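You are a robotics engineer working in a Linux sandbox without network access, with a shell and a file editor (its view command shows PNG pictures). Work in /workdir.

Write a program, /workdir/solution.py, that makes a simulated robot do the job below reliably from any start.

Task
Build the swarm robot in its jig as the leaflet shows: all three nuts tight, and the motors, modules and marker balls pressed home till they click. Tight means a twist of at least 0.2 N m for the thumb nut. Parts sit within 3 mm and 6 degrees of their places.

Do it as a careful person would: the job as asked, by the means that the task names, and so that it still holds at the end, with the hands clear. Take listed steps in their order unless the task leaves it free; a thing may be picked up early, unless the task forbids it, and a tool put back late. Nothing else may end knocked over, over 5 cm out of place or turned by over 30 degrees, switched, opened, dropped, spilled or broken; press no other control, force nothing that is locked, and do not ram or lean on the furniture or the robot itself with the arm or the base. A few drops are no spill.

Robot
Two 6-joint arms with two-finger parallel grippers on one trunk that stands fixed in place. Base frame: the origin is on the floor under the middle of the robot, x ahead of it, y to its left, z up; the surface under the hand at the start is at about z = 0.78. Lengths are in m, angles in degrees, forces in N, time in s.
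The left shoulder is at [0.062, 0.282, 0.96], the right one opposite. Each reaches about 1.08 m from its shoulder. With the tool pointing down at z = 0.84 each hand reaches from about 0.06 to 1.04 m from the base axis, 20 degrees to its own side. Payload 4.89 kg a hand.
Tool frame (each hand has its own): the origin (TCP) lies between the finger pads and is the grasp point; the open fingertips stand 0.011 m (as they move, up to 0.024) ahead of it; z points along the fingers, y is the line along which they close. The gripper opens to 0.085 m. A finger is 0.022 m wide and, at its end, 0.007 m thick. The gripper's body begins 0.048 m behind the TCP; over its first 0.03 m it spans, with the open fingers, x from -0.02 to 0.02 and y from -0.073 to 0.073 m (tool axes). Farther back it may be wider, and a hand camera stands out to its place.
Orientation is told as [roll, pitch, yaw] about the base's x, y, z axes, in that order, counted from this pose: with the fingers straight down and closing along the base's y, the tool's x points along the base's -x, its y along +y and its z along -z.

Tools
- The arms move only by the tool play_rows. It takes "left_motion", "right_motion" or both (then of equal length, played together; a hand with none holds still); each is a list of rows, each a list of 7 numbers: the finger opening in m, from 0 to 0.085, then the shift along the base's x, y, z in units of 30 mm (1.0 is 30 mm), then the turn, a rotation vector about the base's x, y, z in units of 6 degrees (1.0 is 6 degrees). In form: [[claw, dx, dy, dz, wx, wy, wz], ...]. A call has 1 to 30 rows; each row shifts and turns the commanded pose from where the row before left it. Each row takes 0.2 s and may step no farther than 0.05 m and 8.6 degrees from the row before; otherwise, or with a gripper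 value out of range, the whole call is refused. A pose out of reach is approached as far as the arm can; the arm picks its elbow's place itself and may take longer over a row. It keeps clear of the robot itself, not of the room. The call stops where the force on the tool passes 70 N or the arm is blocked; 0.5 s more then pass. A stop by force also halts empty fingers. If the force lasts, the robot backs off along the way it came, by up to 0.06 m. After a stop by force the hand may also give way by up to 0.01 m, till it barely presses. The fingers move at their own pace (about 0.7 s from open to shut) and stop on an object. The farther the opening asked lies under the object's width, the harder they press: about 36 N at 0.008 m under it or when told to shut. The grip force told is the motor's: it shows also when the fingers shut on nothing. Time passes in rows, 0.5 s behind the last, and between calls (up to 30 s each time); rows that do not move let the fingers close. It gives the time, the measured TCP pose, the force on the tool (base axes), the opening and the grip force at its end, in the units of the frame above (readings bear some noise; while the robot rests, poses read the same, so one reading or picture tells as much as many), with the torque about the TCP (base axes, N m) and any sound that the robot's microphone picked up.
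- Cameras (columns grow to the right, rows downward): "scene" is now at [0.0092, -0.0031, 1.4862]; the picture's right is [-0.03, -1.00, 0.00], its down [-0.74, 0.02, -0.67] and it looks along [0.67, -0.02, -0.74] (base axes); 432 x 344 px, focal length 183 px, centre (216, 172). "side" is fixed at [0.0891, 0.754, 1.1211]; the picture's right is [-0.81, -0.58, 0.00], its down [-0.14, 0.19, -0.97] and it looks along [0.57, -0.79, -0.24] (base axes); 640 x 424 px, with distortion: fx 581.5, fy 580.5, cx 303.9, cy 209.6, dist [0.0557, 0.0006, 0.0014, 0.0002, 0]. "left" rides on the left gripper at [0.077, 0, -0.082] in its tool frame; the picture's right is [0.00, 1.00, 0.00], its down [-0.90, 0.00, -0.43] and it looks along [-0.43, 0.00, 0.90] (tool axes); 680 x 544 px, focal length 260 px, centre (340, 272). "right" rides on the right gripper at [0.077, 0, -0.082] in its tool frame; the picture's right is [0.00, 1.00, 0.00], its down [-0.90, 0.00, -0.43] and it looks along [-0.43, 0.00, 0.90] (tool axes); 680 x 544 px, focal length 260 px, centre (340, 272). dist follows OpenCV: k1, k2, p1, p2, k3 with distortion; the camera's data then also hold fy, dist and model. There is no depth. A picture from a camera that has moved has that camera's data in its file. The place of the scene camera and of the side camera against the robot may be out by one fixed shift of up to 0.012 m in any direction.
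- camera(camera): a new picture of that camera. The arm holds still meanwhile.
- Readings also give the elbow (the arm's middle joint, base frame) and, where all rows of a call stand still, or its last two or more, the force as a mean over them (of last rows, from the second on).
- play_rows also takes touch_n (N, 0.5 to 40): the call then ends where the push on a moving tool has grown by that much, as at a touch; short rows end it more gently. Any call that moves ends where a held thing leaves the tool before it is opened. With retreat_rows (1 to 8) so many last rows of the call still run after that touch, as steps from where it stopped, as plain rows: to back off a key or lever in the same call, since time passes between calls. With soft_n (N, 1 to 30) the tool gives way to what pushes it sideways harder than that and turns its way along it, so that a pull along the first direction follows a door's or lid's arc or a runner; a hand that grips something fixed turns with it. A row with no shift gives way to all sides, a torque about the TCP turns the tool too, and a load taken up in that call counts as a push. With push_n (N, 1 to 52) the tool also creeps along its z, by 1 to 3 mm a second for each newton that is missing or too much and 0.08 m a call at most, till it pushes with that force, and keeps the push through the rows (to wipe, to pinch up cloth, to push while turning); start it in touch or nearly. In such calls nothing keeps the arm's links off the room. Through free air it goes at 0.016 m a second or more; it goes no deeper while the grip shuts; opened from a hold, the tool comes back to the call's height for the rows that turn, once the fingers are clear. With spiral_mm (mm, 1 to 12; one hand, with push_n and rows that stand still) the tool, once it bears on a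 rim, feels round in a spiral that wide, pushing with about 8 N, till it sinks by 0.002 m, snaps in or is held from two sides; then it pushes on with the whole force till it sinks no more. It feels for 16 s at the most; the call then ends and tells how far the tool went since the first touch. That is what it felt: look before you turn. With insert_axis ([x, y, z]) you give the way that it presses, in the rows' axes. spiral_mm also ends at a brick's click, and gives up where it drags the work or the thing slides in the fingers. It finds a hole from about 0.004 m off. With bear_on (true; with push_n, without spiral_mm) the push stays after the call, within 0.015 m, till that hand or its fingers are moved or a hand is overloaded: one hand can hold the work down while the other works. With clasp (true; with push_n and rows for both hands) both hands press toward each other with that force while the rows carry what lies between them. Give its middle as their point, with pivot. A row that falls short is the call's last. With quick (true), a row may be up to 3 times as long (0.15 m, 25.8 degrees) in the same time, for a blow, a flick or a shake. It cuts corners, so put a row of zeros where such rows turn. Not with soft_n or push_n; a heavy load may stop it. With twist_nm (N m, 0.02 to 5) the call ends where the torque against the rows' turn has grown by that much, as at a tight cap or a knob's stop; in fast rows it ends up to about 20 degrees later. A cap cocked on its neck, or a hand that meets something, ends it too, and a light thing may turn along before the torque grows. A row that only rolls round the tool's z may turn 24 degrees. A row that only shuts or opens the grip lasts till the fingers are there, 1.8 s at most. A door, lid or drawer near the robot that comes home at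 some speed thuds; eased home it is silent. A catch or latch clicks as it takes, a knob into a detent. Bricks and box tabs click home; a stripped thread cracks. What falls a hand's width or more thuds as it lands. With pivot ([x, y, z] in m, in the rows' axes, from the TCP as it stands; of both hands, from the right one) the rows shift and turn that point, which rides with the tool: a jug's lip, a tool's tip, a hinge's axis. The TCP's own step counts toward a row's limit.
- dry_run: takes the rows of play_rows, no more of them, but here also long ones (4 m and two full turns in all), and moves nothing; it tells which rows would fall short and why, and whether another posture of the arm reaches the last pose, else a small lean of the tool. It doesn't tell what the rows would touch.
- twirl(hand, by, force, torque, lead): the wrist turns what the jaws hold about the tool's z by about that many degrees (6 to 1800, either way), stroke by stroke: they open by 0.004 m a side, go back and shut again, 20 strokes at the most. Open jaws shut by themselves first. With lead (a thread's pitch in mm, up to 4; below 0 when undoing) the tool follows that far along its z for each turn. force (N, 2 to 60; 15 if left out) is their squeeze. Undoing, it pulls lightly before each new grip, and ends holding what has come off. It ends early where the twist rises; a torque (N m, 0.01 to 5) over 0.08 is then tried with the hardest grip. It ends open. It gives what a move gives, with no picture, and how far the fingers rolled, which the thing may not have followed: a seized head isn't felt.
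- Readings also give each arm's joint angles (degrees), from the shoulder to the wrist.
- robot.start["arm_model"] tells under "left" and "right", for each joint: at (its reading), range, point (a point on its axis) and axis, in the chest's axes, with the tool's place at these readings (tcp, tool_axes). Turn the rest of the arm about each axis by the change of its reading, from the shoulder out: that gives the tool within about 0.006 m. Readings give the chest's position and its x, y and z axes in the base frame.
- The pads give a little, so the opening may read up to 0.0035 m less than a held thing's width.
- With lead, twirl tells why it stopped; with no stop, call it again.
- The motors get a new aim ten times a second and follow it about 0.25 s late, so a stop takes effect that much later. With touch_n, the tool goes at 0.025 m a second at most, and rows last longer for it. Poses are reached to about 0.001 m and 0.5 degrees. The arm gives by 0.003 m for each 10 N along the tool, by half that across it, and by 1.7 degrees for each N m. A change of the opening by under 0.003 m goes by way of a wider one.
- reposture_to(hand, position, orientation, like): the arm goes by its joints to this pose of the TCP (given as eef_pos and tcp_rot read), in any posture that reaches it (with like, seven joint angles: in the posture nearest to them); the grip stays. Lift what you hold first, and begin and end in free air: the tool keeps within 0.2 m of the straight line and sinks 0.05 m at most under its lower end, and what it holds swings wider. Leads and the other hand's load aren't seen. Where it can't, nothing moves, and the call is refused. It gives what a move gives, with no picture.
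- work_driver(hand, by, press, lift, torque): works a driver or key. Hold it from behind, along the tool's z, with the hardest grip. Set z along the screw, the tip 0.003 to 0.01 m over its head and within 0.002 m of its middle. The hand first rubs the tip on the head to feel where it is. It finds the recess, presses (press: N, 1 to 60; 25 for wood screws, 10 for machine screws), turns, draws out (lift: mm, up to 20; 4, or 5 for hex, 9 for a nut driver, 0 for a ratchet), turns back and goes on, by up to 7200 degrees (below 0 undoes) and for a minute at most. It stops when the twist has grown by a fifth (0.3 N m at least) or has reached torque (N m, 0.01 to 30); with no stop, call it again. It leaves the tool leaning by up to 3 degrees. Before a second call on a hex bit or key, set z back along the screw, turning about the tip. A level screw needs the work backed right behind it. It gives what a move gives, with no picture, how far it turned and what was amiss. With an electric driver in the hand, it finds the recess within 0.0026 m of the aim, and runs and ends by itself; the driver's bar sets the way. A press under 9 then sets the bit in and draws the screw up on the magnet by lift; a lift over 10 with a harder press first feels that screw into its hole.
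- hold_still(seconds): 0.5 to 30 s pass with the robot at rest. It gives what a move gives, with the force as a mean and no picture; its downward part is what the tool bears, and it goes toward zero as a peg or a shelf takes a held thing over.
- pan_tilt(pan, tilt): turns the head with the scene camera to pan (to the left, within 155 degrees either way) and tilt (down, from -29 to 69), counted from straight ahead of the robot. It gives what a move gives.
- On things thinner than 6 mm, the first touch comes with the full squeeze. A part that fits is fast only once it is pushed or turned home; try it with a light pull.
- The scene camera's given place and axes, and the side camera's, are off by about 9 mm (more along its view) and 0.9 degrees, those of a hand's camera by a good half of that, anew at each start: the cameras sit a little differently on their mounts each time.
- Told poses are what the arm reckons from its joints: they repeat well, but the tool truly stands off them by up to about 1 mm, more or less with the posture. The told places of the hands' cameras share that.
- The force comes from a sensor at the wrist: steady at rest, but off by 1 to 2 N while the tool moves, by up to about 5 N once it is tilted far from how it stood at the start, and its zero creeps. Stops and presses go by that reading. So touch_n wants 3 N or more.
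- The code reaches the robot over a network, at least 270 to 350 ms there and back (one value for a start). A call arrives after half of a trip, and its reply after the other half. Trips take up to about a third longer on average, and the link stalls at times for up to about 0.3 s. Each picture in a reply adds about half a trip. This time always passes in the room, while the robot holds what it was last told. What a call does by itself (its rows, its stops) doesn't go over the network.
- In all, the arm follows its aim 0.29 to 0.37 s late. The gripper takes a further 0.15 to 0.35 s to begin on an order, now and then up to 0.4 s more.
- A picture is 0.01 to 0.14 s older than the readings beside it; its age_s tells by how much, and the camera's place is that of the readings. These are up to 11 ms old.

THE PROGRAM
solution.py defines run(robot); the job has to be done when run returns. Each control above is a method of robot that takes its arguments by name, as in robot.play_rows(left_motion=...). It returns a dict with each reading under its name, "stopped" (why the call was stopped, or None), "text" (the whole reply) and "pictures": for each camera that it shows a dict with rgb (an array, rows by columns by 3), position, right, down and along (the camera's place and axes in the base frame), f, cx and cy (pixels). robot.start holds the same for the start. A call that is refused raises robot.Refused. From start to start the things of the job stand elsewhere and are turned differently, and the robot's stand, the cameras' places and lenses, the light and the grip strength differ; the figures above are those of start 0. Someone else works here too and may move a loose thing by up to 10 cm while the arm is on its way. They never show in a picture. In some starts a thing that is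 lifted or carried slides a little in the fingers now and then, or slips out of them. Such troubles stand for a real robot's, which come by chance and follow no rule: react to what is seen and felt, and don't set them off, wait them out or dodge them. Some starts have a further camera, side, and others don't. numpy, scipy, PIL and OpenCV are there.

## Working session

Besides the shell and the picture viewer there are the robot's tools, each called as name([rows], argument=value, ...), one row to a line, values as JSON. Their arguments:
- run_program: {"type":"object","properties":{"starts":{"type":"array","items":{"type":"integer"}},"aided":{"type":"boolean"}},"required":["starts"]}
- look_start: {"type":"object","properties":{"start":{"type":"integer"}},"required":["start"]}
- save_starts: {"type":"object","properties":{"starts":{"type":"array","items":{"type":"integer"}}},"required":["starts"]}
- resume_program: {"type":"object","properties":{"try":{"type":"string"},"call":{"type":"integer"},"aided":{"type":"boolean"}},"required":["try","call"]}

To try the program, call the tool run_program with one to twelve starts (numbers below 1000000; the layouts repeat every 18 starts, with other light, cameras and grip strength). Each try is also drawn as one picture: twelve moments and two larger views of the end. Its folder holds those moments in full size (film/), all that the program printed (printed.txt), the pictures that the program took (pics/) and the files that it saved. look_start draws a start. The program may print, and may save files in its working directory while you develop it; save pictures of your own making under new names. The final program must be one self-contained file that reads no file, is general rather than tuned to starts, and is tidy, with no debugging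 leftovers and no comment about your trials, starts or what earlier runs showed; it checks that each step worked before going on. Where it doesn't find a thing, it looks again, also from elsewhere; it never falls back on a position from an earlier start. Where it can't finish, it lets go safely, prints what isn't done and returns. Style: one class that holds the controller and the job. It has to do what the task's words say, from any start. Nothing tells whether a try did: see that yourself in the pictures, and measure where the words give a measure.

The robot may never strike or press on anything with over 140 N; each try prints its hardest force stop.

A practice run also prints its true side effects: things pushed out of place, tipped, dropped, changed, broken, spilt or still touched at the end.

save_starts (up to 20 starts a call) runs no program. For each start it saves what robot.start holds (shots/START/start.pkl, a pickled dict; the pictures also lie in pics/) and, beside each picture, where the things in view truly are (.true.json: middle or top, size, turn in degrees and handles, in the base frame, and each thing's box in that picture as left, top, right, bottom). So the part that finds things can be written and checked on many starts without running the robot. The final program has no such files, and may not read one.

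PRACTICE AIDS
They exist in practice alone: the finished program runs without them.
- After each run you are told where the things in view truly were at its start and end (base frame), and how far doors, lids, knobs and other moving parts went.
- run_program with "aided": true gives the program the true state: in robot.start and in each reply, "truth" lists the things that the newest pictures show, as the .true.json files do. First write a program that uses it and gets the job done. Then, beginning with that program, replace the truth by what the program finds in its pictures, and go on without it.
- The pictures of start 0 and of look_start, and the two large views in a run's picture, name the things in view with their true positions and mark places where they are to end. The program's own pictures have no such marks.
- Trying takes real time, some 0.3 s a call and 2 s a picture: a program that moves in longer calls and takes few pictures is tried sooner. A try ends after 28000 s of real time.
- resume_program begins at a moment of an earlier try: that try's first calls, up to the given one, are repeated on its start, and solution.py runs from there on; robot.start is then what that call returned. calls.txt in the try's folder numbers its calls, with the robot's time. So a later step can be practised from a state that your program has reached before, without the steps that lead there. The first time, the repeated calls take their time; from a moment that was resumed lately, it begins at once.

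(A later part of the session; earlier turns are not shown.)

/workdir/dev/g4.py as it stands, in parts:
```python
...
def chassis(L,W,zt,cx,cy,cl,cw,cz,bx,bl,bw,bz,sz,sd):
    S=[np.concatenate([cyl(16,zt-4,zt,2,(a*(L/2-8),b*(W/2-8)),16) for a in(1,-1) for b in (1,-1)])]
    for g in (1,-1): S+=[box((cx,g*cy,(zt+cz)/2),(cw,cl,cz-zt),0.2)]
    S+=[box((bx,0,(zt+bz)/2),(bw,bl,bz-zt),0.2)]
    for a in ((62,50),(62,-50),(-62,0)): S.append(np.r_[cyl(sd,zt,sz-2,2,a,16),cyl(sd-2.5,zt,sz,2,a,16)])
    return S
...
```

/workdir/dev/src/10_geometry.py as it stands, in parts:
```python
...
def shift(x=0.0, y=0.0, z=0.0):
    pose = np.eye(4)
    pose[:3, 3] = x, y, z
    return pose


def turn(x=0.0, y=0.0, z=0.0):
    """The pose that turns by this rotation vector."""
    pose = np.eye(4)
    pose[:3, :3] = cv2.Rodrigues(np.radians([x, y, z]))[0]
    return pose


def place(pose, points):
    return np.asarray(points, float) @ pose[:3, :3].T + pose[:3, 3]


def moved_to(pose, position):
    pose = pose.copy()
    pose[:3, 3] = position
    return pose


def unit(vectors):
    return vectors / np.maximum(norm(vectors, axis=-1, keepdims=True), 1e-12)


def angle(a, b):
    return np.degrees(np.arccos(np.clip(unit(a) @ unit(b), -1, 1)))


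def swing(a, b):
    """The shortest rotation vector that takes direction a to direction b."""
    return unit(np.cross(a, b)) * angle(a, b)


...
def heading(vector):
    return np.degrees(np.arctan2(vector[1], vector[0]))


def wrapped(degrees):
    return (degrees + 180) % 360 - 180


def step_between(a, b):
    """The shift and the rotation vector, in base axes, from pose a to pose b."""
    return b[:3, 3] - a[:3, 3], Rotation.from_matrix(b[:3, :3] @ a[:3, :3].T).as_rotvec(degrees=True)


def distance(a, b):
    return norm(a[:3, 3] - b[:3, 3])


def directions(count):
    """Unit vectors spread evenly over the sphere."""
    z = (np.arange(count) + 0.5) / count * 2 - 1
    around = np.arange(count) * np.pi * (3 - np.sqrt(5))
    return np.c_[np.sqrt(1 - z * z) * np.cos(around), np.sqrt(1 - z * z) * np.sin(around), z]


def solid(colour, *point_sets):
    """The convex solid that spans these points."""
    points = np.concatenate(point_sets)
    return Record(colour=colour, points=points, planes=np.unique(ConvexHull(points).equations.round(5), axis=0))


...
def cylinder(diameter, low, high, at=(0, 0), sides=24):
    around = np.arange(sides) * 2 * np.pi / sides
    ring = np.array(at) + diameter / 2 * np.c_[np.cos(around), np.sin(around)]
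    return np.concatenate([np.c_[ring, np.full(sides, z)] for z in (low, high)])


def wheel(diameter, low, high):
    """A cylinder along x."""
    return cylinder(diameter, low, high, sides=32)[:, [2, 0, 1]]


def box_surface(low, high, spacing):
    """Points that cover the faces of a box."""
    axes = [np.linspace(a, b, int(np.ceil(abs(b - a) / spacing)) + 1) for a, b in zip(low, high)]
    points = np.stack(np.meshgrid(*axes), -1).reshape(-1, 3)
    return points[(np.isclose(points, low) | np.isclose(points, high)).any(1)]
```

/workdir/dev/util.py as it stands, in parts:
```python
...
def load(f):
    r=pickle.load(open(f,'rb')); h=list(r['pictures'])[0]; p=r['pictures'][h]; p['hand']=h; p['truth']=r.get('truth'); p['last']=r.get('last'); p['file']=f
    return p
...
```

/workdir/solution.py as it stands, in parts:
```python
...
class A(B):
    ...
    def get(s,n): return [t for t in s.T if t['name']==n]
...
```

View /workdir/pics/m.png

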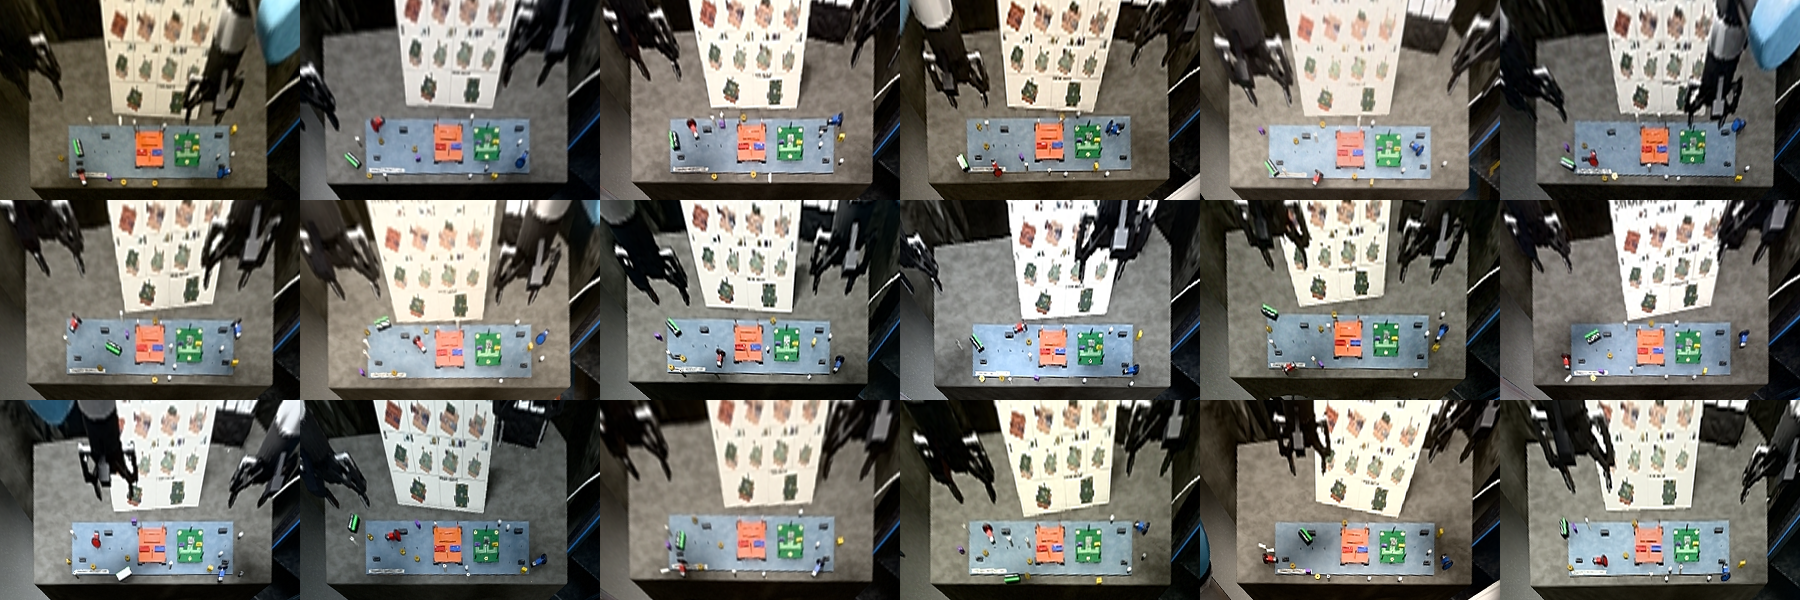

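```bash
cd /workdir
cat > dev/src/20_kit.py <<'E'

# ---------------------------------------------------------------- the kit
# The jig's and the chassis' frame lies on the table under the middle of the
# chassis; the board's lies in the middle of its upper face.

STUDS = np.array([(62.0, 50.0), (62.0, -50.0), (-62.0, 0.0)])
POSTS = ((68, 0, 26), (-62, 52, 20), (-62, -52, 32))
MAT_TOP, PLATE_TOP, STUD_TOP = 9.0, 25.0, 73.0
BOARD_AT_REST, BOARD_FITTED = 21.3, 63.4

MAT = [solid("mat", box((0, 10, MAT_TOP / 2), (260, 820, MAT_TOP)))]
FIXTURES = [solid("black", box((x * 76, y * 60, 19), (24, 24, 20))) for x in (-1, 1) for y in (-1, 1)]
CHASSIS = [
    solid("orange", *(cylinder(16, 21, PLATE_TOP, (x * 72, y * 56), 16) for x in (-1, 1) for y in (-1, 1))),
    solid("red", box((-22, 37.5, 28.5), (27, 51, 7))),
    solid("blue", box((-22, -37.5, 28.5), (27, 51, 7))),
    solid("orange", box((33, 0, 28), (42, 80, 6))),
    *(solid("steel", cylinder(6, PLATE_TOP, STUD_TOP - 2, at, 12), cylinder(3.5, PLATE_TOP, STUD_TOP, at, 12))
      for at in STUDS),
]
BOARD = [
    solid("board", box((0, 0, -1.2), (156, 124, 2.4))),
    solid("steel", box((8, 0, 10), (26, 26, 20))),
    solid("purple", box((0, 42, 3.5), (13.3, 26.2, 7))),
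    solid("yellow", box((0, -42, 3.5), (13.3, 26.2, 7))),
    *(solid("black", cylinder(8, 0, top, (x, y), 12)) for x, y, top in POSTS),
    *(solid("steel", cylinder(4, top, top + 5.5, (x, y), 8)) for x, y, top in POSTS),
    *(solid("yellow", cylinder(15, 0, 0.1, at)) for at in STUDS),
]
BATTERY = [solid("black", box((0, 0, 0), (72, 34, 22), 2.5)), solid("lime", box((0, -11.3, 10), (72.2, 11.6, 2.4), 1))]
SPACER = [solid("steel", cylinder(14, -17.3, 17.3), cylinder(12.6, -18, 18)),
          solid("black", cylinder(7.4, 18, 18.1, sides=16)), solid("black", cylinder(7.4, -18.1, -18, sides=16))]
NUT = [solid("brass", cylinder(25.6, -4.5, 4.5, sides=32)), solid("brass", cylinder(13, -9.5, -4.5)),
       solid("black", cylinder(6.5, 4.5, 4.6, sides=16)), solid("black", cylinder(6.5, -9.6, -9.5, sides=16))]
BALL = [solid("grey", 9.5 * directions(200)), solid("black", cylinder(13, -16.5, -6))]


def motor(colour):
    return [solid(colour, box((0, 0, 0), (24, 20, 20), 1)), solid("steel", box((-20.5, 0, 0), (17, 19, 19), 3)),
            solid("black", box((-30.6, 0, 0), (2.8, 19.8, 19.8))), solid("black", wheel(44, 24.5, 31.5), wheel(41, 23, 33)),
            solid(colour, wheel(32, 22.7, 23)), solid(colour, wheel(32, 33, 33.3))]


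def module(colour):
    return [solid(colour, box((0, 0, 0), (24, 13, 22), 1)), solid("brass", box((0, 0, -14), (17.5, 5, 6)))]

E
cat > dev/src/30_arm.py <<'E'

# ---------------------------------------------------------------- arm and gripper

HANDS = ("left", "right")
WIDE_OPEN = 85.0
LENS = np.array([77.0, 0.0, -82.0])
ROW_TURN = 8.0


def other(hand):
    return HANDS[1 - HANDS.index(hand)]


def fingertip(opening):
    """How far the fingertips stand ahead of the TCP at this opening."""
    return np.interp(opening, (20, 35, 50, 65, 75, 85), (24.2, 23.1, 21.1, 18.0, 15.0, 11.2))


def gripper_boxes(opening):
    """Boxes (low corner, high corner) in the tool frame round the fingers, and round the rest of the gripper."""
    half, tip = opening / 2, fingertip(opening)
    fingers, body = [], [((-20, -66, -80), (20, 66, tip - 60)), ((-42, -55, -150), (42, 55, -78)),
                         ((40, -26, -125), (108, 26, -68))]
    for side in (-1, 1):
        fingers += [((-11, side * half, tip - 18), (11, side * (half + 7.5), tip)),
                    ((-11, side * half, tip - 38), (11, side * (half + 14), tip - 18))]
        body.append(((-19, side * half, tip - 62), (19, side * (half + 32), tip - 38)))
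    return fingers, body


@functools.lru_cache(maxsize=32)
def gripper_points(opening):
    """Points that cover the fingers closely, and the rest of the gripper coarsely."""
    return [np.concatenate([box_surface(low, high, spacing) for low, high in boxes])
            for boxes, spacing in zip(gripper_boxes(opening), (3, 10))]


def arm_from(model, chest):
    """The main measures of an arm, from the joints that the robot tells."""
    joint = (np.array(model["point"]) + chest) * 1000
    across, forward = np.array(model["axis"][1]), unit(np.array(model["axis"][5]))
    upper, fore = (norm(np.cross(joint[b] - joint[a], across)) for a, b in ((1, 3), (3, 4)))
    tcp = (np.array(model["tcp"]) + chest) * 1000
    return Record(base=joint[0], side=(joint[5] - joint[0]) @ across, span=upper + fore,
                  link=abs((joint[6] - joint[5]) @ forward), hand=norm(np.cross(tcp - joint[5], forward)))


def posture(arm, pose):
    """How the arm stands with its tool at this pose."""
    x, y, z, position = pose[:3].T
    wrist = position - arm.hand * z
    bearing = heading(wrist - arm.base) - np.degrees(np.arcsin(arm.side / max(norm((wrist - arm.base)[:2]), 200)))
    across = turn(z=bearing)[:3, 1]
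    forward = unit(np.cross(z, across))
    knee = wrist - arm.link * forward
    forearm_end = knee - arm.side * across
    return Record(bearing=bearing, roll=heading([-x @ forward, -y @ forward]), bend=angle(z, across),
                  slack=arm.span - norm(forearm_end - arm.base),
                  joints=np.array([wrist + 70 * z, wrist, wrist - 40 * z, knee, forearm_end]))


def in_reach(arm, pose, slack=8.0):
    stance = posture(arm, pose)
    return slack < stance.slack < arm.span - 190 and abs(stance.roll) < 170 and 25 < stance.bend < 155


def drawn_in(arm, pose):
    """The pose, drawn toward the shoulder until the arm reaches it with ease."""
    inward = unit((arm.base - pose[:3, 3]) * (1, 1, 0))
    for _ in range(60):
        if posture(arm, pose).slack > 15:
            break
        pose = shift(*10 * inward) @ pose
    return pose


def path_between(arm, start, goal, step, step_turn):
    """Poses from start to goal; the wrist rolls the way that keeps it off its end stop."""
    ends = []
    for pose in (start, goal):
        lean = swing(-UP, pose[:3, 2])
        stance = posture(arm, pose)
        about = stance.bearing + stance.roll
        yaw = about + wrapped(heading((turn(*-lean) @ pose @ FINGERS_DOWN)[:3, 0]) - about)
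        ends.append(np.r_[pose[:3, 3], lean, yaw])
    change = ends[1] - ends[0]
    count = int(np.ceil(max(norm(change[:3]) / step, norm(change[3:]) / step_turn, 1)))
    return [shift(*at[:3]) @ turn(*at[3:6]) @ turn(z=at[6]) @ FINGERS_DOWN for at in np.linspace(*ends, count + 1)]

E
cat > dev/src/40_pictures.py <<'E'

# ---------------------------------------------------------------- pictures


def view_from(picture):
    """A picture with the pose and the lens of its camera, and a mask of what the gripper leaves clear."""
    pose = shift(*np.asarray(picture["position"]) * 1000)
    pose[:3, :3] = Rotation.from_matrix(np.c_[picture["right"], picture["down"], picture["along"]]).as_matrix()
    rgb = np.ascontiguousarray(picture["rgb"], np.uint8)
    return Record(rgb=rgb, pose=pose, f=picture["f"], centre=np.array([picture["cx"], picture["cy"]]) - 0.5,
                  clear=np.ones(rgb.shape[:2], np.uint8), gain=np.ones(3, np.float32))


def changed(record, **fields):
    return Record(**{**vars(record), **fields})


def project(view, points):
    local = (np.asarray(points, float) - view.pose[:3, 3]) @ view.pose[:3, :3]
    return view.centre + view.f * local[..., :2] / np.maximum(local[..., 2:], 1.0)


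def sample(image, pixels, how=cv2.INTER_LINEAR):
    """The image at a row or a grid of pixels; zero outside it."""
    grid = np.clip(pixels, -9, 9999).astype(np.float32)
    return cv2.remap(image, grid, None, how) if grid.ndim == 3 else cv2.remap(image, grid[None], None, how)[0]


def plane_grid(frame, half_x, half_y, step):
    """A grid of points in the xy plane of a frame."""
    x, y = np.meshgrid(np.arange(-half_x, half_x + step / 2, step), np.arange(-half_y, half_y + step / 2, step),
                       indexing="ij")
    return place(frame, np.stack([x, y, np.zeros_like(x)], -1))


def paint(image, pixels, value):
    outline = cv2.convexHull(np.clip(pixels * 8, -1e5, 1e5).round().astype(np.int32))
    cv2.fillConvexPoly(image, outline, value, shift=3)


def ring_likeness(view, centre, reach, step):
    """How much each point of a level grid round the centre looks like one of the board's gold rings."""
    radius = norm(plane_grid(np.eye(4), 10, 10, step), axis=-1)
    ring = cv2.GaussianBlur(np.select([radius < 4, radius < 7.5], [-0.4, 1.0]).astype(np.float32), (0, 0), 0.6 / step)
    red = sample(view.rgb, project(view, plane_grid(shift(*centre), reach + 10, reach + 10, step)), cv2.INTER_CUBIC)
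    likeness = cv2.matchTemplate(red[..., 0].astype(np.float32), ring, cv2.TM_CCOEFF_NORMED)
    points = plane_grid(shift(*centre), reach, reach, step)
    clear = cv2.erode(view.clear, np.ones((25, 25), np.uint8), borderValue=0)
    return points, np.clip(likeness, 0, 1) * sample(clear, project(view, points))


def find_rings(view, board, reach, yaws):
    """The board's pose as one picture shows it, and the pixel of each ring that is seen well."""
    points, likeness = ring_likeness(view, board[:3, 3], reach + 85, 1.0)
    likeness = cv2.blur(cv2.dilate(likeness ** 2, np.ones((7, 7), np.uint8)), (5, 5))
    best = 0.0
    for turned in [turn(z=heading(board[:3, 0]) + yaw) for yaw in yaws]:
        corners = (STUDS @ turned[:2, :2].T).round().astype(int) + 85
        total = sum(likeness[i:i + 2 * reach + 1, j:j + 2 * reach + 1] for i, j in corners)
        i, j = np.unravel_index(total.argmax(), total.shape)
        if total[i, j] > best:
            best, board = total[i, j], moved_to(turned, points[i + 85, j + 85])
    rings = {}
    for number, at in enumerate(STUDS):
        points, likeness = ring_likeness(view, place(board, (*at, 0)), 7, 0.25)
        if likeness.max() > 0.72:
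            weight = np.clip(likeness - likeness.max() + 0.03, 0, None)
            rings[number] = project(view, np.tensordot(weight, points, 2) / weight.sum(dtype=float))
    return board, rings


def solve_mount(sightings, board):
    """How a hand camera really sits, and where the board is, from its rings as seen from several sides."""
    def poses(x):
        return shift(*x[:3]) @ turn(*x[3:6]), board @ shift(*x[6:9]) @ turn(*x[9:])

    def misfit(x):
        mount, pose = poses(x)
        errors = [project(changed(view, pose=view.pose @ mount), place(pose, (*STUDS[number], 0))) - pixel
                  for view, rings in sightings for number, pixel in rings.items()]
        return np.concatenate(errors + [x[:3] * 0.01, x[3:6] * 0.2, x[9:11]])

    result = least_squares(misfit, np.zeros(12), loss="soft_l1", f_scale=0.3)
    return *poses(result.x), np.median(np.abs(result.fun))

E
cat > dev/src/60_motion.py <<'E'

# ---------------------------------------------------------------- controller and job

BRISK, CARRYING, GENTLE = 40.0, 22.0, 8.0
MAP_CORNER, MAP_SIZE = np.array([150, -850]), (1100, 1700)


class SwarmRobotBuilder:
    """Finds the kit, and puts its parts together in the leaflet's order."""

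    def __init__(self, robot):
        self.robot = robot
        chest = np.array(robot.start["chest position"])
        self.arm = {hand: arm_from(robot.start["arm_model"][hand], chest) for hand in HANDS}
        self.tool, self.width, self.squeeze, self.force = {}, {}, {}, {}
        self.load = dict.fromkeys(HANDS)
        self.heard = ""
        self.take_in(robot.start)
        self.aim = dict(self.tool)
        self.opening = dict.fromkeys(HANDS, WIDE_OPEN)
        self.mount = {hand: np.eye(4) for hand in HANDS}
        self.lens = {hand: inv(self.tool[hand]) @ view_from(robot.start["pictures"][hand]).pose for hand in HANDS}
        self.gain = {hand: np.ones(3, np.float32) for hand in HANDS}
        self.table = 780.0
        self.jig = self.chassis = self.leaflet = None
        self.parts = []
        self.terrain = {}

    # ------------------------------------------------------------ talking to the robot

    def take_in(self, reply):
        """Notes the readings of a reply, and tells why its call ended early ("" if it didn't)."""
        for hand in HANDS:
            pose = shift(*np.array(reply[f"{hand}_eef_pos"]) * 1000)
            pose[:3, :3] = Rotation.from_euler("xyz", reply[f"{hand}_tcp_rot"], degrees=True).as_matrix()
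            self.tool[hand] = pose @ FINGERS_DOWN
            self.width[hand] = reply[f"{hand}_grip_width"] * 1000
            self.squeeze[hand] = reply[f"{hand}_finger_force"]
            self.force[hand] = np.array(reply[f"{hand}_force"])
        self.heard += str(reply.get("heard") or "")
        return reply["stopped"] or ("out of reach" if "out of reach" in reply["text"] else "")

    def follow(self, hand, poses, step=BRISK, opening=None, **options):
        """Moves the tool through the poses, by at most `step` a row. Tells why it stopped early, if it did."""
        if opening is not None:
            self.opening[hand] = float(np.clip(opening, 0, WIDE_OPEN))
        rows = []
        for pose in poses:
            move, spin = step_between(self.aim[hand], pose)
            count = int(np.ceil(max(norm(move) / step, norm(spin) / (ROW_TURN + 0.5), 1) - 1e-6))
            rows += [[self.opening[hand] / 1000, *map(float, move / count / 30), *map(float, spin / count / 6)]] * count
            self.aim[hand] = pose
        for first in range(0, len(rows), 30):
            stopped = self.take_in(self.robot.play_rows(**{f"{hand}_motion": rows[first:first + 30]}, **options))
            if stopped or "push_n" in options or "soft_n" in options:
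                self.aim[hand] = self.tool[hand]
                return stopped
        return ""

    def stay(self, hand, rows=2, **options):
        return self.follow(hand, [self.aim[hand]] * rows, **options)

    def look(self, hand):
        """A picture from a hand's camera, with the hand's own fingers masked out."""
        view = view_from(self.robot.camera(camera=hand)["pictures"][hand])
        view.pose, view.gain = view.pose @ self.mount[hand], self.gain[hand]
        return view

    # ------------------------------------------------------------ keeping clear

    def standing_things(self):
        """Solids and pose of all that is known to stand on the table."""
        things = [(MAT + FIXTURES, self.jig), (CHASSIS, self.chassis), (LEAFLET, self.leaflet)]
        things += [(part.kind.solids, part.pose) for part in self.parts]
        return [(solids, pose) for solids, pose in things if pose is not None]

    def map_terrain(self, without=None):
        """Maps the height of all known things, widened by several margins."""
        heights = np.zeros(MAP_SIZE, np.int16)
        blocks = [place(pose, block.points) for solids, pose in self.standing_things() for block in solids
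                  if without is None or pose is not without.pose]
        for points in sorted(blocks, key=lambda points: points[:, 2].max()):
            paint(heights, (points[:, :2] - MAP_CORNER)[:, ::-1], round(10 * (points[:, 2].max() - self.table)))
        for margin in (1, 4, 8, 16):
            brush = cv2.getStructuringElement(cv2.MORPH_ELLIPSE, (2 * margin + 1,) * 2)
            self.terrain[margin] = cv2.dilate(heights, brush)

    def headroom(self, points, margin):
        """By how much the points clear everything that is within the margin of them sideways."""
        cells = np.clip((points[:, :2] - MAP_CORNER).round().astype(int), 0, np.array(MAP_SIZE) - 1)
        return (points[:, 2] - self.table - self.terrain[margin][cells[:, 0], cells[:, 1]] / 10).min()

    def raised_clear(self, hand, pose, openings):
        """The pose, raised as far as the hand and its load need to pass over things."""
        points = [cover[::thinning] for opening in openings
                  for cover, thinning in zip(gripper_points(round(opening)), (5, 1))]
        if self.load[hand]:
            points.append(place(self.load[hand].in_hand, self.load[hand].part.kind.cover))
        return shift(z=max(0.0, 12 - self.headroom(place(pose, np.concatenate(points)), 16))) @ pose

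    def travel(self, hand, goal, opening=None):
        """Takes the tool to the goal over whatever stands between, and no higher than that needs."""
        step = CARRYING if self.load[hand] else BRISK
        openings = {self.width[hand], self.width[hand] if opening is None else opening}
        path = [self.raised_clear(hand, pose, openings)
                for pose in path_between(self.arm[hand], self.aim[hand], goal, step / 4.6, ROW_TURN / 4)]
        heights = np.array([pose[2, 3] for pose in path])
        heights = np.minimum(np.maximum.accumulate(heights), np.maximum.accumulate(heights[::-1])[::-1])
        level = np.linspace(self.aim[hand][2, 3], goal[2, 3], len(path))
        needed = np.where(heights > level + 0.01, heights, 0.0)
        stops = [*range(0, len(path) - 1, 4), len(path) - 1]
        route = [moved_to(path[i], (*path[i][:2, 3], max(heights[i], needed[max(i - 4, 0):i + 5].max()))) for i in stops]
        stopped = distance(route[0], self.aim[hand]) > 1 and self.follow(hand, route[:1], CARRYING)
        landing = [route[-1], goal] if distance(route[-1], goal) > 0.01 else []
        return stopped or self.follow(hand, route[1:] + landing + [goal], step, opening)

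    def park(self, hand):
        """Draws a hand back to its own side, out of the other one's way."""
        goal = shift(430, self.arm[hand].base[1] * 1.2, self.table + 270) @ FINGERS_DOWN
        if distance(self.tool[hand], goal) > 20:
            self.travel(hand, goal, WIDE_OPEN)

    def viewpoint(self, hand, target, attitude, height, slope=(0.0, -0.1)):
        """The tool pose from which the camera, so high over the target, sees it at this slope from its axis."""
        camera = moved_to(attitude, 0) @ self.lens[hand]
        ray = camera[:3, :3] @ (*slope, 1)
        pose = drawn_in(self.arm[hand], moved_to(attitude, target + ray * height / ray[2] - camera[:3, 3]))
        return drawn_in(self.arm[hand], self.raised_clear(hand, pose, [WIDE_OPEN]))

    def facing(self, hand, target, roll=0.0, lean=0.0):
        """The fingers-down attitude with the wrist rolled so far from its middle, leaning away from the shoulder."""
        bearing = posture(self.arm[hand], moved_to(FINGERS_DOWN, target)).bearing
        return turn(z=bearing) @ turn(y=-lean) @ turn(z=roll) @ FINGERS_DOWN

    def look_from(self, hand, pose):
        self.travel(hand, pose, WIDE_OPEN)
        return self.look(hand)

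E
cat >> dev/src/20_kit.py <<'E'

LEAFLET = [solid("paper", box((x + 80, 0, x * 0.88 + 9), (160, 380, x * 1.76 + 18))) for x in range(0, 150, 10)]
E
cat > dev/collect.py <<'E'

import pickle, json, glob, os, re, time
def run(robot):
    np.set_printoptions(suppress=True, precision=2, linewidth=200)
    b = SwarmRobotBuilder(robot); t0=time.time()
    lay=int(re.search(r'start(\d+)',os.getcwd()).group(1))%18
    T={}
    for f in glob.glob(f'/workdir/shots/{lay}/pics/*.true.json'):
        for t in json.load(open(f))['things']: T[(t['name'],tuple(t['centre']))]=t
    T=[T[k] for k in sorted(T)]
    c=np.array([t for t in T if t['name']=='robot chassis'][0]['centre'])*1000
    b.jig=b.chassis=shift(c[0],c[1],780); b.leaflet=b.jig@shift(160,0,0)
    board=b.jig@shift(0,-185,BOARD_AT_REST)
    b.parts=[Record(kind=Record(solids=BOARD),pose=board),Record(kind=Record(solids=[solid('x',box((0,0,28),(400,1200,56)))]),pose=b.jig)]
    b.map_terrain()
    st=Record(tag='',n=0,truth=None)
    cam=robot.camera
    class R2:
        def __getattr__(s,k): return getattr(robot,k)
        def camera(s,camera):
            r=cam(camera=camera); st.n+=1; st.truth=r.get('truth')
            pickle.dump(dict(pic=r['pictures'][camera],truth=st.truth,hand=camera,tool=dict(b.tool),width=dict(b.width)),open('v_%03d_%s.pkl'%(st.n,st.tag),'wb')); return r
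    b.robot=R2()
    log=open('log.txt','w')
    for h in HANDS: b.park(h)
    st.tag='scene'; b.robot.camera(camera='scene')
    for h in ('right','left'):
        b.park(other(h)); st.tag='over'; tg=board[:3,3]
        v=b.look_from(h,b.viewpoint(h,tg+[0,90,0],b.facing(h,tg,0,15),250))
        bd,r=find_rings(v,board@shift(10,20,0),60,range(-180,180,3)); print('over',bd[:3,3],heading(bd[:3,0]),len(r),file=log)
        S=[]; st.tag='cal'
        for roll,lean,sl in ((-100,25,(0.2,-0.3)),(-50,0,(-0.3,-0.35)),(0,30,(0,-0.25)),(50,0,(0.3,-0.35)),(100,25,(-0.2,-0.3))):
            v=b.look_from(h,b.viewpoint(h,tg,b.facing(h,tg,roll,lean),170,sl)); S.append((v,find_rings(v,bd,25,(-2,0,2))[1]))
        b.mount[h],bd,e=solve_mount(S,bd); print(h,[len(s[1]) for s in S],np.r_[step_between(np.eye(4),b.mount[h])],np.r_[step_between(board,bd)],e,file=log)
        st.tag='survey'; sg=1 if h=='left' else -1
        for x,y in ((-170,80),(10,80),(10,260),(10,440),(-170,440),(-170,260)):
            b.look_from(h,drawn_in(b.arm[h],b.jig@shift(x+77,sg*y,190)@FINGERS_DOWN))
    pickle.dump(b.mount,open('mount.pkl','wb'))
    todo=[t for t in T if t['name'] not in ('robot chassis','circuit board')]
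    seen=set()
    for h in ('left','right'):
      b.park(other(h))
      for t in sorted(todo,key=lambda t:(t['centre'][2])):
        p=np.array(t['centre'])*1000
        if (p[1]>c[1]-30)!=(h=='left'): continue
        key=(t['name'],h,t['tilt'])
        if key in seen: continue
        seen.add(key)
        st.tag='close_'+t['name'].replace(' ','')+'_%d_%d_%d'%tuple(p.round())
        for sl in ((-0.6,-0.3),(0.6,-0.3),(0,0.25)):
            b.look_from(h,b.viewpoint(h,p,b.facing(h,p,0,10),150,sl))
    print('real',time.time()-t0,file=log)
E
cat > dev/build.sh <<'E'
#!/bin/bash
cd /workdir; cat dev/src/*.py > dev/sol.py; cat dev/sol.py "$@" > solution.py; python3 -m py_compile solution.py; rm -rf __pycache__
E
chmod +x dev/build.sh; dev/build.sh dev/collect.py
cat > dev/fake.py <<'E'
"""Kinematics-only stand-in for the robot, to catch plain bugs before a run."""
import pickle,numpy as np,copy
from scipy.spatial.transform import Rotation as Rot
class Fake:
    class Refused(Exception): pass
    def __init__(s,n):
        s.start=pickle.load(open(f'/workdir/shots/{n}/start.pkl','rb')); s.d=copy.deepcopy(s.start); s.t=0
    def play_rows(s,**k):
        for h in ('left','right'):
            rows=k.get(h+'_motion') or []
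            assert len(rows)<=30
            for r in rows:
                assert np.linalg.norm(r[1:4])*30<=50 and np.linalg.norm(r[4:])*6<=8.6,r
                s.d[h+'_eef_pos']=list(np.array(s.d[h+'_eef_pos'])+np.array(r[1:4])*0.03)
                s.d[h+'_tcp_rot']=list((Rot.from_rotvec(np.array(r[4:])*6,degrees=True)*Rot.from_euler('xyz',s.d[h+'_tcp_rot'],degrees=True)).as_euler('xyz',degrees=True)); s.d[h+'_grip_width']=r[0]; s.t+=0.2
            if rows: s.t+=0.9; print(h,len(rows),np.round(s.d[h+'_eef_pos'],3),np.round(s.d[h+'_tcp_rot']),round(s.t))
        return s.d
    def camera(s,camera): return {'pictures':{camera:s.start['pictures'][camera]}}
E
mkdir -p /tmp/start1; cd /tmp/start1; python3 -c "
import sys; sys.path+=['/workdir','/workdir/dev']; sys.dont_write_bytecode=True
import solution,fake
solution.run(fake.Fake(1))
b=solution.SwarmRobotBuilder(fake.Fake(0)); print(b.arm, solution.posture(b.arm['right'],b.tool['right']))" | cut -c1-400| (head -30; echo; tail -12)
```

```text
left 8 [0.43 0.5  1.05] [0. 0. 0.] 2
right 10 [ 0.43 -0.5   1.05] [ 0.  0. -0.] 5
right 13 [ 0.65 -0.17  0.99] [  0. -15.   3.] 9
right 14 [ 0.64 -0.3   0.89] [ 25.   4. -96.] 13
right 8 [ 0.8  -0.27  0.89] [ -0.   0. -47.] 15
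right 9 [ 0.69 -0.26  0.94] [  0. -30.   3.] 18
right 9 [ 0.8  -0.24  0.89] [-0.  0. 53.] 20
right 8 [ 0.64 -0.22  0.89] [-25.   4. 102.] 23
right 15 [ 0.64 -0.15  0.97] [ 0.  0. -0.] 27
right 7 [ 0.82 -0.15  0.97] [ 0.  0. -0.] 29
right 7 [ 0.82 -0.33  0.97] [ 0.  0. -0.] 31
right 7 [ 0.82 -0.51  0.97] [ 0.  0. -0.] 34
right 7 [ 0.64 -0.51  0.97] [ 0.  0. -0.] 36
right 7 [ 0.64 -0.33  0.97] [ 0.  0. -0.] 38
right 10 [ 0.43 -0.5   1.05] [ 0.  0. -0.] 41
left 21 [ 0.67 -0.12  0.99] [ -0. -15. -37.] 46
left 14 [ 0.63 -0.23  0.89] [  25.    4. -136.] 50
left 8 [ 0.68 -0.21  0.89] [  0.   0. -87.] 53
left 9 [ 0.69 -0.23  0.94] [  0. -30. -37.] 55
left 9 [ 0.7  -0.2   0.89] [ 0.  0. 13.] 58
left 8 [ 0.68 -0.17  0.89] [-25.   4.  62.] 61
left 10 [0.64 0.01 0.97] [ 0.  0. -0.] 63
left 7 [0.82 0.01 0.97] [ 0.  0. -0.] 66
left 7 [0.82 0.19 0.97] [ 0.  0. -0.] 68
left 7 [0.82 0.37 0.97] [ 0.  0. -0.] 70
left 7 [0.64 0.37 0.97] [ 0.  0. -0.] 73
left 7 [0.64 0.19 0.97] [ 0.  0. -0.] 75
left 8 [0.62 0.41 0.87] [  0. -10.   3.] 77
left 7 [0.63 0.22 0.87] [  0. -10.   3.] 80
left 6 [0.5  0.31 0.87] [  0. -10.   3.] 82
```

```bash
cd /workdir && ls -la . dev dev/src runs
```

```text
.:
total 68
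drwxr-xr-x  7 agent agent  4096 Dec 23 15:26 .
drwxr-xr-x 22 root  root   4096 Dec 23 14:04 ..
drwxr-xr-x  3 agent agent  4096 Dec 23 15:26 dev
drwxr-xr-x  2 agent agent  4096 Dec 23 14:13 pics
drwxr-xr-x 11 agent agent  4096 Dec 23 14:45 runs
drwxr-xr-x 20 agent agent  4096 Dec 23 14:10 shots
-rw-r--r--  1 agent agent   632 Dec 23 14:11 showtruth.py
-rw-r--r--  1 agent agent 25013 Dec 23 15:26 solution.py
drwxr-xr-x  3 agent agent  4096 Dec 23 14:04 start0

dev:
total 116
drwxr-xr-x 3 agent agent  4096 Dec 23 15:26 .
drwxr-xr-x 7 agent agent  4096 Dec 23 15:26 ..
-rw-r--r-- 1 agent agent  4044 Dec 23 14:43 aid.py
-rw-r--r-- 1 agent agent  3454 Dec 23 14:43 base.py
-rwxr-xr-x 1 agent agent   145 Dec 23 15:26 build.sh
-rw-r--r-- 1 agent agent  2112 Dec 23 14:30 cal0.py
-rw-r--r-- 1 agent agent  2925 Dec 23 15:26 collect.py
-rw-r--r-- 1 agent agent   697 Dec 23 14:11 e1.py
-rw-r--r-- 1 agent agent  1270 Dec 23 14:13 e2.py
-rw-r--r-- 1 agent agent   453 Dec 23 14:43 e3.py
-rw-r--r-- 1 agent agent  1111 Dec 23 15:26 fake.py
-rw-r--r-- 1 agent agent   787 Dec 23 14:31 g1.py
-rw-r--r-- 1 agent agent  2783 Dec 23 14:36 g2.py
-rw-r--r-- 1 agent agent  1214 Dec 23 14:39 g3.py
-rw-r--r-- 1 agent agent  2335 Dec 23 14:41 g4.py
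-rw-r--r-- 1 agent agent  4688 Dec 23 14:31 geo.py
-rw-r--r-- 1 agent agent   647 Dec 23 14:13 mont.py
-rw-r--r-- 1 agent agent 22088 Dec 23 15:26 sol.py
drwxr-xr-x 2 agent agent  4096 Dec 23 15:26 src
-rw-r--r-- 1 agent agent   669 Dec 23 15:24 t.py
-rw-r--r-- 1 agent agent   326 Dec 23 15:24 t2.py
-rw-r--r-- 1 agent agent   858 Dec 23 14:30 util.py
-rw-r--r-- 1 agent agent   258 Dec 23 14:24 v1.py

dev/src:
total 40
drwxr-xr-x 2 agent agent 4096 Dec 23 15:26 .
drwxr-xr-x 3 agent agent 4096 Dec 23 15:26 ..
-rw-r--r-- 1 agent agent  593 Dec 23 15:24 00_head.py
-rw-r--r-- 1 agent agent 2983 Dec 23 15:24 10_geometry.py
-rw-r--r-- 1 agent agent 2678 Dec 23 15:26 20_kit.py
-rw-r--r-- 1 agent agent 3842 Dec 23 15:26 30_arm.py
-rw-r--r-- 1 agent agent 4244 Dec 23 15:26 40_pictures.py
-rw-r--r-- 1 agent agent 7748 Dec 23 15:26 60_motion.py

runs:
total 44
drwxr-xr-x 11 agent agent 4096 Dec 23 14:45 .
drwxr-xr-x  7 agent agent 4096 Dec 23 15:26 ..
drwxr-xr-x  4 agent agent 4096 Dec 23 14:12 002_start0
drwxr-xr-x  4 agent agent 4096 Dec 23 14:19 004_start0
drwxr-xr-x  4 agent agent 4096 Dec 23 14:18 004_start12
drwxr-xr-x  4 agent agent 4096 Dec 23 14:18 004_start14
drwxr-xr-x  4 agent agent 4096 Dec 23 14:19 004_start2
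drwxr-xr-x  4 agent agent 4096 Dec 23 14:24 005_start0
drwxr-xr-x  4 agent agent 4096 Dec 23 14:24 005_start14
drwxr-xr-x  4 agent agent 4096 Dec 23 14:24 005_start2
drwxr-xr-x  4 agent agent 4096 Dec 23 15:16 006_start13
```

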